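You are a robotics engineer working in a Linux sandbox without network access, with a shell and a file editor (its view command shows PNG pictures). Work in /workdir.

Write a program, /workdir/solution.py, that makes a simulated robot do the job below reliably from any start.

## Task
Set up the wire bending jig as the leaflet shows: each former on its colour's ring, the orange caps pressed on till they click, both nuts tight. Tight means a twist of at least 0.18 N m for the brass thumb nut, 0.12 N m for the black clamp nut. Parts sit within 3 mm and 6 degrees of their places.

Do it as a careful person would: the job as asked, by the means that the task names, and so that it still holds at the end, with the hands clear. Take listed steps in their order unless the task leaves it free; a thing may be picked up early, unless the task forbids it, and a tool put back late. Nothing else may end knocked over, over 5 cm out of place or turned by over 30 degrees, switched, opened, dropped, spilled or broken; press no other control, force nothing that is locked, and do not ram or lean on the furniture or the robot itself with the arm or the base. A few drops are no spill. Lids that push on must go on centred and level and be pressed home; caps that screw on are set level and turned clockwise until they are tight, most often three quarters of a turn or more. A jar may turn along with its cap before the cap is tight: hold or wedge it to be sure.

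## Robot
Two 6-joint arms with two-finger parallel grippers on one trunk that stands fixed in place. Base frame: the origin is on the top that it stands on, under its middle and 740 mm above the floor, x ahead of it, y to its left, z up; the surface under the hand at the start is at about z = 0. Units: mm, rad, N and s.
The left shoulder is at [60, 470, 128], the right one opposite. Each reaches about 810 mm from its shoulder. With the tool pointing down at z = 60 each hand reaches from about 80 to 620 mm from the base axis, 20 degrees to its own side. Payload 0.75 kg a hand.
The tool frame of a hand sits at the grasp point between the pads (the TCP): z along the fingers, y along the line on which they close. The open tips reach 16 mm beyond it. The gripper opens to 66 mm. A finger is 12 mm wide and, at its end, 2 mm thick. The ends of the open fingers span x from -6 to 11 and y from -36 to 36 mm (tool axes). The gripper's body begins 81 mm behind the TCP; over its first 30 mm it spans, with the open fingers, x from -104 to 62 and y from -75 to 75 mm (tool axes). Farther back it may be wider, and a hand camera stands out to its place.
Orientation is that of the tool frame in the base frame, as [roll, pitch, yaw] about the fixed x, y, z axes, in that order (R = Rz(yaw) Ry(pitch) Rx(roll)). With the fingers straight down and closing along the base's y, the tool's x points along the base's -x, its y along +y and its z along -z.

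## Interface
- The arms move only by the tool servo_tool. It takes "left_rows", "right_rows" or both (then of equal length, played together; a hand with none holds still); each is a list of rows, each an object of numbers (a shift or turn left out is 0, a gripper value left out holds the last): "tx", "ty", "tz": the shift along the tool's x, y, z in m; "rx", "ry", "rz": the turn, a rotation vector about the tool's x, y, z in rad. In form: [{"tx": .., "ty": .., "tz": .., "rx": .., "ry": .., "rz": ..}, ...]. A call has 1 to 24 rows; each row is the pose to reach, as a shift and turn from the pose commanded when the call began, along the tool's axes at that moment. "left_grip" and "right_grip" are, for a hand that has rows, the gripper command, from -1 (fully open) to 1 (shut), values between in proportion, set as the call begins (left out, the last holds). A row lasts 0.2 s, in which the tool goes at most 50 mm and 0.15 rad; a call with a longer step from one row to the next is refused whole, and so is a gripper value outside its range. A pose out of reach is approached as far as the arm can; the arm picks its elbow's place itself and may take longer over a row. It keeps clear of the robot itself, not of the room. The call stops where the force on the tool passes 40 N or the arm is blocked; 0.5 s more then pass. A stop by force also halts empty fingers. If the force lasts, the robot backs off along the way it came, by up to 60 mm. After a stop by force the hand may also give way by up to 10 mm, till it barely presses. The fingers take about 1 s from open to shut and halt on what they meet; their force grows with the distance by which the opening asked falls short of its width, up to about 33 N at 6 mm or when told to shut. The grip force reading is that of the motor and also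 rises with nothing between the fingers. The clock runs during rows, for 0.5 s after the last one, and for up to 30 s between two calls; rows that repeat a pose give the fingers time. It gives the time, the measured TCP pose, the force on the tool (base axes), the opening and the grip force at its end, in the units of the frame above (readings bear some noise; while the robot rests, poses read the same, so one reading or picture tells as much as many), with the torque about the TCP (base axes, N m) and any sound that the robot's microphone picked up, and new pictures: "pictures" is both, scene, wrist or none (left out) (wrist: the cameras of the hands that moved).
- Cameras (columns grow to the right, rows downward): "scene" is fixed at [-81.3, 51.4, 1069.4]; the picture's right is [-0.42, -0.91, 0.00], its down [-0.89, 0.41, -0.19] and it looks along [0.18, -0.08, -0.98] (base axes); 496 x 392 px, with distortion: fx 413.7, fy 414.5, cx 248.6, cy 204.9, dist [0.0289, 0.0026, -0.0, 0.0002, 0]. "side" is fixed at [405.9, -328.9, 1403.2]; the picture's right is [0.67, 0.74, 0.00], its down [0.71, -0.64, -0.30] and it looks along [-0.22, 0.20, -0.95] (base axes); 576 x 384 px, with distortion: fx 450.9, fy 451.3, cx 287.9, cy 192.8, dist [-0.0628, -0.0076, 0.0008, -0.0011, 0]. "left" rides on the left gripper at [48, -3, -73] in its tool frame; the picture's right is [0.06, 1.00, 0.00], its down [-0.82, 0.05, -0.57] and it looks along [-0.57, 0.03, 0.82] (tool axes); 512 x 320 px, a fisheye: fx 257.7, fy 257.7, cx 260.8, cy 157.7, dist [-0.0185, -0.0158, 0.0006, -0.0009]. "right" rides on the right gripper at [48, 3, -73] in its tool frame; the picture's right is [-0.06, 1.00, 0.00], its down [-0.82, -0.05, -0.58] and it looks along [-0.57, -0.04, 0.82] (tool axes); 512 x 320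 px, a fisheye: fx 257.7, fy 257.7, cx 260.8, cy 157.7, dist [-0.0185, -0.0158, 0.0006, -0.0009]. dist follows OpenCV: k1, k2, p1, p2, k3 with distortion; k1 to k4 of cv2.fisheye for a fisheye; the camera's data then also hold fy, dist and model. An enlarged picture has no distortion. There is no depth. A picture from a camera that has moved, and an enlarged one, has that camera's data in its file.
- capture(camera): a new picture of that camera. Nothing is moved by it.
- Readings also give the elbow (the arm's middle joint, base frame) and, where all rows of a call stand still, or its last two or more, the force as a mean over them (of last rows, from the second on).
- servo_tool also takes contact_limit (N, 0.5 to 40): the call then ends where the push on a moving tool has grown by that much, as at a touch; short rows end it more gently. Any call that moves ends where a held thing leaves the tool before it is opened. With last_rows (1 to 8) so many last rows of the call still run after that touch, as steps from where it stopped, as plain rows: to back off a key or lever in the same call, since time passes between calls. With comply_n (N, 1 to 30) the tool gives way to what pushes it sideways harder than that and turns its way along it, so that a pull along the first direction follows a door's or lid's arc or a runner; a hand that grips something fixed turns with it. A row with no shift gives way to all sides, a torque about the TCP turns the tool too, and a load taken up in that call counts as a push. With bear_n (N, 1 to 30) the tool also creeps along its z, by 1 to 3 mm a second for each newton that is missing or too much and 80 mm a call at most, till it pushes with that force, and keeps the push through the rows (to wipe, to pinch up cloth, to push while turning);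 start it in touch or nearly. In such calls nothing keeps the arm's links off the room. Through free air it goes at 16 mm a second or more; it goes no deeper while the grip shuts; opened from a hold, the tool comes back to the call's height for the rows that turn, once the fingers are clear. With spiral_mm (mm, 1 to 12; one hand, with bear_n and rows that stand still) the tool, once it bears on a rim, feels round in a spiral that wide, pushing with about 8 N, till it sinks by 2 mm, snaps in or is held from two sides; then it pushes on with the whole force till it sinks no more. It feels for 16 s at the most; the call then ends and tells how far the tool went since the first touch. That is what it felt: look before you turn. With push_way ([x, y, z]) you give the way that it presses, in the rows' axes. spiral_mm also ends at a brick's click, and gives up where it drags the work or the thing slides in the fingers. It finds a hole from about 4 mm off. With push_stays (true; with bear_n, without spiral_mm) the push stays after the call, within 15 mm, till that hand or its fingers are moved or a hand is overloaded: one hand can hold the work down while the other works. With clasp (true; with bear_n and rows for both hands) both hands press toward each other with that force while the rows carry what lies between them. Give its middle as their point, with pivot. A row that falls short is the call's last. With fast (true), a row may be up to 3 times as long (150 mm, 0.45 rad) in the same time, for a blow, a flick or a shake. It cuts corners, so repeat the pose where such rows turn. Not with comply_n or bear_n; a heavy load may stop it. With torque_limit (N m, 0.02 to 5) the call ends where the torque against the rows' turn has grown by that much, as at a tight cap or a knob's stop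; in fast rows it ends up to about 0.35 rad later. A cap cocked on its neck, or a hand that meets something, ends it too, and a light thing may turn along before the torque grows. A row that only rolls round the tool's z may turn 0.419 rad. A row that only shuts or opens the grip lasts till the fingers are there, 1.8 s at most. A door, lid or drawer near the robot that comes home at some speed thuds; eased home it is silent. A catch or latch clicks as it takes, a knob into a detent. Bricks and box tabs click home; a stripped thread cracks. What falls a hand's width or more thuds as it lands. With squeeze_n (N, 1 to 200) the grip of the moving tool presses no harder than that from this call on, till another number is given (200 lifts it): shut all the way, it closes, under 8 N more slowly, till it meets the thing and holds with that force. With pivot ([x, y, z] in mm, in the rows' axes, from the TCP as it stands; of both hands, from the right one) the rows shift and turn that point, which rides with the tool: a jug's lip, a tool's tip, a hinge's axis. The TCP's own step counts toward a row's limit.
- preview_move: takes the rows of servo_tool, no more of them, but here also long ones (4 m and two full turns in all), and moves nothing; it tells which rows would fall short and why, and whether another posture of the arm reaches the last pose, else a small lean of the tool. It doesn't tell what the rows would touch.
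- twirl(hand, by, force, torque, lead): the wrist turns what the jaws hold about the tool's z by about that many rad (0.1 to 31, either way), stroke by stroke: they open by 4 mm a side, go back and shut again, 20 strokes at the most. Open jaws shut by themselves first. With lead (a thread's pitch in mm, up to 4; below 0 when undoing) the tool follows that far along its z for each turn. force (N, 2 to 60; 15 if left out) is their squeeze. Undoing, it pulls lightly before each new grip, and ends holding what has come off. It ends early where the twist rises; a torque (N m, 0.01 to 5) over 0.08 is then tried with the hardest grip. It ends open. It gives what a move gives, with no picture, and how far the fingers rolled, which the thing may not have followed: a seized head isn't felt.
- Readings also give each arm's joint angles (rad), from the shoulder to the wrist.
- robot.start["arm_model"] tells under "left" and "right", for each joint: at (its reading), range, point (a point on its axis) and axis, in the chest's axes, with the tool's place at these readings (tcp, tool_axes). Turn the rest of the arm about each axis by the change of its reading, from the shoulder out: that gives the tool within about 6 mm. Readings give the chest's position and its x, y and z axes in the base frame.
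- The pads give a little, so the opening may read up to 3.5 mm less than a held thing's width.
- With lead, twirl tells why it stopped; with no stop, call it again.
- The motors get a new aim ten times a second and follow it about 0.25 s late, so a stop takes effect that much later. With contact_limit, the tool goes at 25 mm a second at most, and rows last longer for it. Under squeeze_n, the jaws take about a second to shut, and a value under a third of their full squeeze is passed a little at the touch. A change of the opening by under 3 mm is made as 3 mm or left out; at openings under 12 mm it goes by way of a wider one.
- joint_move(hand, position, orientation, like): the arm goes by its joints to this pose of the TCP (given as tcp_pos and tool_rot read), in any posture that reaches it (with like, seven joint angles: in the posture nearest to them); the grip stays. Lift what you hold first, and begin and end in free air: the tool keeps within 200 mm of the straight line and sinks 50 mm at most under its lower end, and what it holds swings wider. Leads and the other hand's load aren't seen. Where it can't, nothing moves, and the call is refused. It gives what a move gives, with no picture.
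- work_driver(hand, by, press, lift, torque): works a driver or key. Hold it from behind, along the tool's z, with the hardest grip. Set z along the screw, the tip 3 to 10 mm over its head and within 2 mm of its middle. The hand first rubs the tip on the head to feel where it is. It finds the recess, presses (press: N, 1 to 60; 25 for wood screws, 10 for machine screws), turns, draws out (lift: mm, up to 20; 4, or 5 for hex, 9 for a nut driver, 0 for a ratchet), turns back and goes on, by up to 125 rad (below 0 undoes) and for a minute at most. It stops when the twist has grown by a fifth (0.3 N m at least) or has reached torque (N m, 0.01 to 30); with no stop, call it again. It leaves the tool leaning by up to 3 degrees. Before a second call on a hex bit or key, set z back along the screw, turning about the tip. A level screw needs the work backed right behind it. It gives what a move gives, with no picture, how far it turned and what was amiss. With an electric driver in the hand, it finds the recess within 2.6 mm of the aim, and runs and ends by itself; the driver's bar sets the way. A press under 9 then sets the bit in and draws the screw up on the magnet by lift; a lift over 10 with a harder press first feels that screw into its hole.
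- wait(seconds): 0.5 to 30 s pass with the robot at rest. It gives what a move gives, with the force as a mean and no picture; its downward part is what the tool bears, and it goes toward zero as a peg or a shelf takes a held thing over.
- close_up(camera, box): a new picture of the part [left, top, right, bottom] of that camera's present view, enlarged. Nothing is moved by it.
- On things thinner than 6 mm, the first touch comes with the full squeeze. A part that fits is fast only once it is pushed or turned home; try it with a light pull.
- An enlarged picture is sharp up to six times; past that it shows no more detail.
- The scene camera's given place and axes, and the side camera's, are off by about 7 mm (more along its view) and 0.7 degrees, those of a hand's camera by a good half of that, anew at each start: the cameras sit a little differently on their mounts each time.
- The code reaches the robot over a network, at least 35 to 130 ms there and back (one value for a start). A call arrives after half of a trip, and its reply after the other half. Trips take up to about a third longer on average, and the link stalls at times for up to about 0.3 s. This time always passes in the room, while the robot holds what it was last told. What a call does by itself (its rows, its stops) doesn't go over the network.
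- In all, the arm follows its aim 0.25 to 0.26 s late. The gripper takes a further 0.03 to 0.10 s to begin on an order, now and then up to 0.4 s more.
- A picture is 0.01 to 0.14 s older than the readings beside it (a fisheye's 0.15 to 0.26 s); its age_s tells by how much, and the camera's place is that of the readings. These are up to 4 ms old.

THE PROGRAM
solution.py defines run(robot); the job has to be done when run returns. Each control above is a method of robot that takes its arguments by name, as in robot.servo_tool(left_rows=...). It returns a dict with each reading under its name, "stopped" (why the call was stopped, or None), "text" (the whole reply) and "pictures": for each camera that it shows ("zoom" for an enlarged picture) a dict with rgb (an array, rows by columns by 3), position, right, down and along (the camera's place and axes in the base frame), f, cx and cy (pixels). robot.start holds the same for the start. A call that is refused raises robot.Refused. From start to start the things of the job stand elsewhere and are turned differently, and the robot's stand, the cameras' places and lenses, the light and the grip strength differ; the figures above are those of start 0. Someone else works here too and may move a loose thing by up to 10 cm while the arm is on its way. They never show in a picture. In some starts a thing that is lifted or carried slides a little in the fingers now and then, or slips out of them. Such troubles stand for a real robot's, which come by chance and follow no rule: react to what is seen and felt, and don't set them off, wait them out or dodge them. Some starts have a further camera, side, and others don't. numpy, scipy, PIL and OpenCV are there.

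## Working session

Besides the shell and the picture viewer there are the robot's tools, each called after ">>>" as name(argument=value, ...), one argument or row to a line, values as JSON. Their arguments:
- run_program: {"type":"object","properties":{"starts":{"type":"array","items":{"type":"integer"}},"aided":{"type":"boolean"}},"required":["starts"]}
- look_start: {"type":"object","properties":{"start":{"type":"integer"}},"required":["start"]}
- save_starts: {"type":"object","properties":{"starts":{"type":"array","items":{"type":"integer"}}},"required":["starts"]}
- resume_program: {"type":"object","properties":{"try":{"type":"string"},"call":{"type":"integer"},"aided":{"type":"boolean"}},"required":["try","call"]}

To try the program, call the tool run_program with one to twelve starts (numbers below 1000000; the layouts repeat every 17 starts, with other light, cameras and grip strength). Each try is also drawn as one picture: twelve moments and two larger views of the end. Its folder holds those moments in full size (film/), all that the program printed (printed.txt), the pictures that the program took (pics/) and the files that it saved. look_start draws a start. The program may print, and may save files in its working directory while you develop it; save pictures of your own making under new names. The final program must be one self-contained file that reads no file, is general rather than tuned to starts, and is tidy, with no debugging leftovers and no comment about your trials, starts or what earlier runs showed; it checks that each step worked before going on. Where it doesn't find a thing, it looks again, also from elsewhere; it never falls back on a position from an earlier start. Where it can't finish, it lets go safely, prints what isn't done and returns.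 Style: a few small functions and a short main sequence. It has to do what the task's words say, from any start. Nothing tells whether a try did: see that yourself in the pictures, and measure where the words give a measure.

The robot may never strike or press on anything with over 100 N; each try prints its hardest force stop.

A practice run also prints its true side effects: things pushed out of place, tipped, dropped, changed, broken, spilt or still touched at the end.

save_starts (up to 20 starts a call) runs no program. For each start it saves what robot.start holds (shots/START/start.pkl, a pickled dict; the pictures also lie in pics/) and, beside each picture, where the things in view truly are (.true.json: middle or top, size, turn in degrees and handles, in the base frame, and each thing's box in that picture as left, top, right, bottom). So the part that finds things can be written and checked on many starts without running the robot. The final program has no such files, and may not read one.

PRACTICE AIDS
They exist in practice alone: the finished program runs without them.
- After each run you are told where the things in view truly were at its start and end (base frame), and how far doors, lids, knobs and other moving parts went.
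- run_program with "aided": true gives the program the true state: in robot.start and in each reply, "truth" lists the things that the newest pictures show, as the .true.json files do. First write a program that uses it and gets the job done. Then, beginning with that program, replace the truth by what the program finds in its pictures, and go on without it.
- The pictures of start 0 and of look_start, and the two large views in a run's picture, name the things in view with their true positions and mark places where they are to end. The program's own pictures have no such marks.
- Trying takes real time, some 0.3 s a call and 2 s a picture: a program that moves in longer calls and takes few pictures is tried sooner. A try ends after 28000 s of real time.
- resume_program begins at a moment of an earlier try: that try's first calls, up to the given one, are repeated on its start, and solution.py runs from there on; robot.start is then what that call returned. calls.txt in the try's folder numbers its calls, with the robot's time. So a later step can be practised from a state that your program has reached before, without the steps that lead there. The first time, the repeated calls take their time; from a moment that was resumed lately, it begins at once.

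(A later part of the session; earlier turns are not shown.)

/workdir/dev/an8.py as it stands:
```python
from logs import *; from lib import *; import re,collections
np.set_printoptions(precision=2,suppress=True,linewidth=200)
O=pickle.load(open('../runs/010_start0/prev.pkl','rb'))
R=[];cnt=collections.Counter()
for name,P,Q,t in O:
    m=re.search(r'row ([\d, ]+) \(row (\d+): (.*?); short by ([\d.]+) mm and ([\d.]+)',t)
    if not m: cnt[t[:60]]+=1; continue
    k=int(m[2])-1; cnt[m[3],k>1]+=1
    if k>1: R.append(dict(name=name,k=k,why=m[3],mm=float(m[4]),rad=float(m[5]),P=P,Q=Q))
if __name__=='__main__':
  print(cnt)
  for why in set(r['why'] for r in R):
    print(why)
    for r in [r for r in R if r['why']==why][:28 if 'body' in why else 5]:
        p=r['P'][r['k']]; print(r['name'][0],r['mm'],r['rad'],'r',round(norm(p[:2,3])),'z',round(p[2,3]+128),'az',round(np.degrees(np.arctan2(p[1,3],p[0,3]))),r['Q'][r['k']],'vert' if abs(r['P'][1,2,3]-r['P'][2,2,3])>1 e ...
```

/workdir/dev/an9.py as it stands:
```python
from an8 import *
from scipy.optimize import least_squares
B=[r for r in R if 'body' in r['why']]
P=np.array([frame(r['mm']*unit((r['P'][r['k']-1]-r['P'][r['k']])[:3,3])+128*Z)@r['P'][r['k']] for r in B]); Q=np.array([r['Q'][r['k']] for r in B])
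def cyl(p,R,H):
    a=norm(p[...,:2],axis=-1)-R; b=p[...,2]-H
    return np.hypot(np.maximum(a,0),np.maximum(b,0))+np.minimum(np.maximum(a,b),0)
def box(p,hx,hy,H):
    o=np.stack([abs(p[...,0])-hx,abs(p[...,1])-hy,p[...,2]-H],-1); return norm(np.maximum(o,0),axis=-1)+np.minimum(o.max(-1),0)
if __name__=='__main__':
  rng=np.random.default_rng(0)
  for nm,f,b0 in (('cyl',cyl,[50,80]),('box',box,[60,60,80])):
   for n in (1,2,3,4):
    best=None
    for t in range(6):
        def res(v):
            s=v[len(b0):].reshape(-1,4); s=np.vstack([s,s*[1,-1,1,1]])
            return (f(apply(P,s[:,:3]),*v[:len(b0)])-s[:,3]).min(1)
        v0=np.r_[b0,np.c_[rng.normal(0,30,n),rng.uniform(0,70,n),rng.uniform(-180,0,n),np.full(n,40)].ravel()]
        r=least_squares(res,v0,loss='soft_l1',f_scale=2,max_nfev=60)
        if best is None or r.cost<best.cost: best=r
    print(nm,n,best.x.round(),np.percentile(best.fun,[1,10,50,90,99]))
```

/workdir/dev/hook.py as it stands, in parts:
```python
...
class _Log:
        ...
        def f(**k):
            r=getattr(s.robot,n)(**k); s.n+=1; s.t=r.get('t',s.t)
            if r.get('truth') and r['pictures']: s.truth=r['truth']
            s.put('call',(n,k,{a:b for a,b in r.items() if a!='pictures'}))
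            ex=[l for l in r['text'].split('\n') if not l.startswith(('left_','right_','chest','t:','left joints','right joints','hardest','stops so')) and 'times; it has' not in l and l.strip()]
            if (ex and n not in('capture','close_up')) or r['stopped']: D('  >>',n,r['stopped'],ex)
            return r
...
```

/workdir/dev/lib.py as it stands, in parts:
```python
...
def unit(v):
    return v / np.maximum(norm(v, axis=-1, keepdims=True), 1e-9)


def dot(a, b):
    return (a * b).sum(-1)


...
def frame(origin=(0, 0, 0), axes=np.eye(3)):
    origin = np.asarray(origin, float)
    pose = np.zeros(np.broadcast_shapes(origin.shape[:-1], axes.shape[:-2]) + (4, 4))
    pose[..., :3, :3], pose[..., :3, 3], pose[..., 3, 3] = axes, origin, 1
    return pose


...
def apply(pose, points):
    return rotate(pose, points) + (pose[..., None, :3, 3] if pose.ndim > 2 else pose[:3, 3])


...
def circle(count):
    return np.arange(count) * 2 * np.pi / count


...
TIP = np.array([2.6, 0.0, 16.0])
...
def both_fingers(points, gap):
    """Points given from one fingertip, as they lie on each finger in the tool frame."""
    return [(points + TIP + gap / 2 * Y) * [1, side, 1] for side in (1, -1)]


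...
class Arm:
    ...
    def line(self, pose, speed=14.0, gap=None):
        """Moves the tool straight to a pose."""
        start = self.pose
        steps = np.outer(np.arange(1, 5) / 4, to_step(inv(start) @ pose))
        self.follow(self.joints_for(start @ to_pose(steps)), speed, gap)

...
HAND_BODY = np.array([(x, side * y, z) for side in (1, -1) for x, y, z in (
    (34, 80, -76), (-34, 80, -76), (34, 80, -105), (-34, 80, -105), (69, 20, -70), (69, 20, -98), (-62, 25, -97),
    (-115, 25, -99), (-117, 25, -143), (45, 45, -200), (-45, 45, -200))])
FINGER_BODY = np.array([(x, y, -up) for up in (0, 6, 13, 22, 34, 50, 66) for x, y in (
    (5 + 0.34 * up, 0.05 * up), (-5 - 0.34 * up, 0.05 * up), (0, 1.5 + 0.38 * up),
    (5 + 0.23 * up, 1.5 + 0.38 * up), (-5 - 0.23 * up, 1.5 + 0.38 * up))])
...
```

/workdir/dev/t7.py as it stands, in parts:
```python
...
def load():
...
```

```bash
cd /workdir/dev && cat > an14.py <<'E'
from logs import *; from lib import *; import re
from an9 import cyl
from scipy.optimize import least_squares
np.set_printoptions(precision=1,suppress=True,linewidth=200)
O=pickle.load(open('../runs/011_start0/prev.pkl','rb')); P=[];G=[];mm=[]
for gap,p,Q,t in O:
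    m=re.search(r'\(row (\d+): .*?; short by ([\d.]+) mm',t); k=int(m[1])-1
    P.append(frame(float(m[2])*unit((p[k-1]-p[k])[:3,3])+128*Z)@p[k]); G.append(gap); mm.append(float(m[2]))
P=np.array(P);G=np.array(G,float); print(len(P),np.bincount(np.int32(mm)))
s0=np.array([(4,3,8,5),(0,5,-20,15),(0,5,-49,28),(-5,52,-91,27),(54,0,-87,8),(-97,18,-110,10)],float); mv=np.array([1,1,1,0,0,0])
rng=np.random.default_rng(0)
for use in (0,1):
    g=G if use else G*0+66
    def parts(v):
        s=v[3:].reshape(-1,4); c=s[:,:3]+(g[:,None]/2*mv)[...,None]*Y
        return np.minimum(*[cyl(apply(P,c*[1,k,1]),v[0]-v[2],v[1]-v[2])-v[2]-s[:,3] for k in(1,-1)])
    best=None
    for t in range(6):
        v0=np.r_[113,92,10,s0.ravel()]
        r=least_squares(lambda v:np.r_[parts(v).min(1),(v-v0)*.05],v0+rng.normal(0,4,len(v0)),loss='soft_l1',f_scale=1,max_nfev=80)
        if best is None or r.cost<best.cost: best=r
    r=best; f=r.fun[:len(P)]
    print(use,r.x[:3],r.x[3:].reshape(-1,4).round().tolist(),np.percentile(f,[1,10,50,90,99]),np.bincount(parts(r.x).argmin(1)),f[G==20].mean(),f[G==40].mean())
tip=apply(P,TIP[None])[:,0]; rr=norm(tip[:,:2],axis=1); out=unit(P[:,:3,3]*[1,1,0]); lean=np.degrees(np.arcsin(dot(P[:,:3,2],out))); side=np.degrees(np.arcsin(dot(P[:,:3,2],np.cross(Z,out)))); yaw=np.degrees(np.arctan2(dot(-P[:,:3,0],np.cross(Z,out)),dot(-P[:,:3,0],out)))
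for i in list(np.argsort(rr)[:40:3])+list(np.argsort(-f)[:5]): print(G[i],np.array([rr[i],tip[i,2],lean[i],side[i],yaw[i],f[i]]))
E
OPENBLAS_NUM_THREADS=1 python3 an14.py
```

```text
231 [  0   0   0 144  87]
0 [114.9  82.2   1.3] [[4.0, -17.0, 8.0, -0.0], [11.0, -0.0, -21.0, 2.0], [-2.0, -13.0, -51.0, 26.0], [-0.0, 55.0, -89.0, 19.0], [45.0, 1.0, -88.0, 14.0], [-100.0, 14.0, -113.0, 5.0]] [-17.5  -8.3   0.    5.4   8.8] [105  23  67  24  11   1] -2.105686123898326 0.8072578534529595
1 [117.2  78.7 -12.7] [[3.0, 5.0, 15.0, -8.0], [9.0, 9.0, -31.0, 9.0], [-5.0, -1.0, -56.0, 26.0], [-1.0, 61.0, -79.0, 11.0], [28.0, 0.0, -97.0, 28.0], [-96.0, 11.0, -110.0, 5.0]] [-16.9  -7.5  -0.    4.1   8. ] [107  35  45  24  18   2] -0.415740533920037 -1.1373488998656447
40.0 [ 75.8  -9.3 -54.4  -6.    5.2 -31.9]
40.0 [100.   -0.5 -29.2  34.5  -2.6 -17.7]
20.0 [102.7 -18.  -48.8   7.4  61.9 -12.8]
20.0 [ 104.3    2.1  -57.5    0.7 -111.5   -9.7]
40.0 [105.8 -11.8 -34.   26.9  23.   -1. ]
20.0 [109.2   9.8 -50.2  -0.4 103.2  -7.8]
20.0 [111.1 -10.6 -43.4   7.7 -72.2  -7.6]
40.0 [111.6 -12.1 -23.8 -30.7  31.4 -13. ]
40.0 [111.9 -19.1 -40.   -5.7 -62.5 -11.6]
40.0 [112.3  -7.6 -45.6  11.5 127.9  -7.4]
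20.0 [113.6  13.5 -38.5  16.7 -26.3  -1.3]
20.0 [ 114.    41.4  -57.5   -3.8 -116.9    0.5]
20.0 [ 114.5    5.7  -45.2    4.9 -108.1   -3. ]
20.0 [115.2  44.3 -45.8   2.5  12.2   6.6]
40.0 [116.   40.8 -44.7   7.3  13.1   9.7]
20.0 [118.3  33.5 -42.2  -9.2  -0.4   8.8]
40.0 [163.2  21.6   2.2 -43.5 -43.8   8.3]
20.0 [144.4   5.8  -6.3  19.8  34.2   7.4]
20.0 [117.7  34.4 -50.6  -2.2 -32.4   6.8]
```

```bash
cd /workdir/dev && sed -i 's/^for use in (0,1)/for use in (1,)/' an14.py && cat >> an14.py <<'E'
im=np.full((700,1400,3),255,np.uint8)
fb=np.array([(x, y, -up) for up in range(0,66,2) for x, y in ((5 + 0.34 * up, 0.05 * up), (-5 - 0.34 * up, 0.05 * up), (0, 1.5 + 0.38 * up),(5 + 0.23 * up, 1.5 + 0.38 * up), (-5 - 0.23 * up, 1.5 + 0.38 * up))])
rail=np.array([(x,y,z) for x in(-30,0,30) for y in np.linspace(-75,75,17) for z in(-81,-100)])
for i in range(len(P)):
    for pts,col in ((np.vstack(both_fingers(fb,G[i])),(0,0,255) if G[i]==20 else (255,0,0)),(rail,(0,160,0))):
      for p in apply(P[i],pts):
        cv2.circle(im,(int(norm(p[:2])*4),int(550-p[2]*4)),1,col,-1)
        if 5<p[2]<70: cv2.circle(im,(int(720+p[0]*4),int(600-p[1]*4)),1,col,-1)
for v in range(0,200,20): cv2.line(im,(v*4,0),(v*4,700),(200,200,200)); cv2.line(im,(0,550-v*4),(700,550-v*4),(200,200,200))
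cv2.circle(im,(720,600),400,(0,0,0))
cv2.imwrite('v.png',im)
E
OPENBLAS_NUM_THREADS=1 python3 an14.py >/dev/null
```

```text
(no output)
```

View /workdir/dev/v.png

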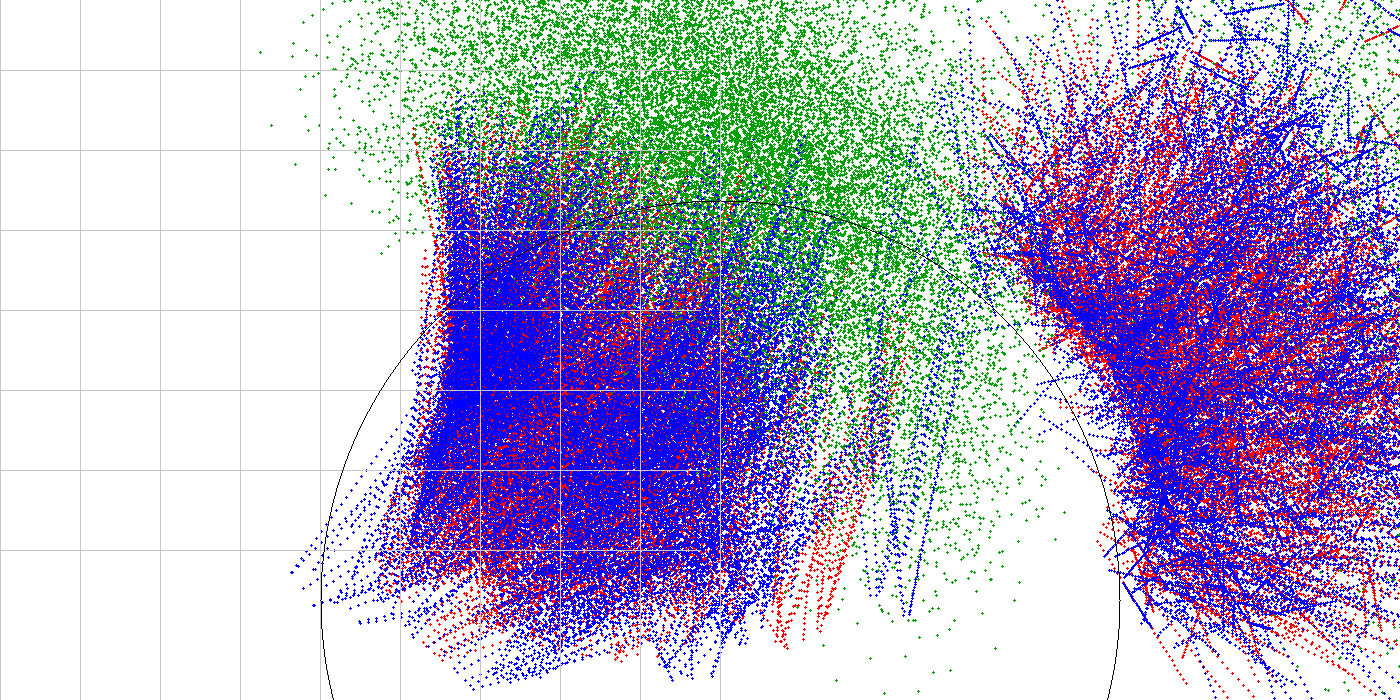

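```bash
cd /workdir/dev && cat > an15.py <<'E'
from logs import *; from lib import *; import re
import an9
from scipy.optimize import least_squares
np.set_printoptions(precision=1,suppress=True,linewidth=200)
O=pickle.load(open('../runs/011_start0/prev.pkl','rb')); P=[];G=[]
for gap,p,Q,t in O:
    m=re.search(r'\(row (\d+): .*?; short by ([\d.]+) mm',t); k=int(m[1])-1
    P.append(frame(float(m[2])*unit((p[k-1]-p[k])[:3,3])+128*Z)@p[k]); G.append(gap)
P0=an9.P[an9.P[:,2,3]<100]; P=np.array(P+list(P0));G=np.array(G+[66]*len(P0),float)
rng=np.random.default_rng(0)
def seg(p,a,b):
    t=np.clip(dot(p-a,b-a)/dot(b-a,b-a),0,1); return norm(p-a-t[:,None]*(b-a),axis=1)
c0=np.array([(2,3,10,0,5,-50,120),(0,0,-90,0,55,-90,135),(40,0,-90,-90,0,-115,130)],float)
def parts(v):
    c=apply(inv(P),np.array([[v[0],0,v[1]]]))[:,0]; c[:,1]=abs(c[:,1])
    return np.array([seg(c-np.outer(G/2*(i==0),Y),s[:3],s[3:6])-s[6] for i,s in enumerate(v[2:].reshape(-1,7))]).T
best=None
for t in range(10):
    v0=np.r_[0,60,c0.ravel()]
    r=least_squares(lambda v:np.r_[parts(v).min(1),(v-v0)*.02],v0+rng.normal(0,10,len(v0)),loss='soft_l1',f_scale=1,max_nfev=80)
    if best is None or r.cost<best.cost: best=r
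r=best; f=r.fun[:len(P)]
print(r.x[:2],r.x[2:].reshape(-1,7).round().tolist(),np.bincount(parts(r.x).argmin(1)))
for g in(20,40,66): print(g,np.percentile(f[G==g],[1,10,50,90,99]))
for i in range(3): print(i,np.percentile(f[parts(r.x).argmin(1)==i],[1,10,50,90,99]))
E
OPENBLAS_NUM_THREADS=1 python3 an15.py
```

```text
[ 1.1 48.6] [[1.0, -1.0, 0.0, 14.0, 20.0, -42.0, 123.0], [0.0, 0.0, -90.0, -8.0, 45.0, -91.0, 146.0], [89.0, 13.0, -85.0, -121.0, 49.0, -124.0, 86.0]] [402 160  58]
20 [-19.8 -10.3  -0.6   3.5   5.8]
40 [-18.   -6.9  -0.7   4.2   9.5]
66 [-24.7  -9.6   0.5   6.7  11.7]
0 [-24.3  -7.5   0.1   5.2  10. ]
1 [-19.5 -10.4   0.    6.8  11.7]
2 [-21.7  -9.8   0.    4.9   9.8]
```

```bash
cd /workdir/dev && sed '/^rng=/,$d' an15.py > an16.py && cat >> an16.py <<'E'
F=np.concatenate([apply(P,b) for b in both_fingers(FINGER_BODY,G[:,None,None])],1); H=apply(P,HAND_BODY)
def res(v):
    d=lambda p:norm((p-[0,0,v[0]])*[1,1,v[3]],axis=-1).min(1)
    return np.minimum(d(F)-v[1],d(H)-v[2])
r=least_squares(res,[60,115,100,1],loss='soft_l1',f_scale=2); print(r.x)
for g in(20,40,66): print(g,np.percentile(r.fun[G==g],[1,10,50,90,99]))
for v in([60,118,118,.7],[60,120,120,1]):
  f=res(np.array(v))
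  for g in(20,40,66): print(g,np.percentile(f[G==g],[1,10,50,90,99]))
E
OPENBLAS_NUM_THREADS=1 python3 an16.py
```

```text
[ 56.3 116.9 105.    1.9]
20 [-13.3  -6.6  -0.9   5.8  10.9]
40 [-10.6  -5.1  -0.4   5.2  10.8]
66 [-20.2  -8.7   0.5   7.6  13.2]
20 [-49.9 -38.6 -14.7  -4.8  -3.7]
40 [-45.2 -27.4 -10.3  -4.7  -3.2]
66 [-54.8 -36.8 -17.2  -3.9  -0.8]
20 [-46.  -36.3 -11.3  -4.5  -3. ]
40 [-37.3 -22.4  -8.2  -4.7  -4. ]
66 [-46.8 -33.8 -14.6  -3.5  -0.4]
```

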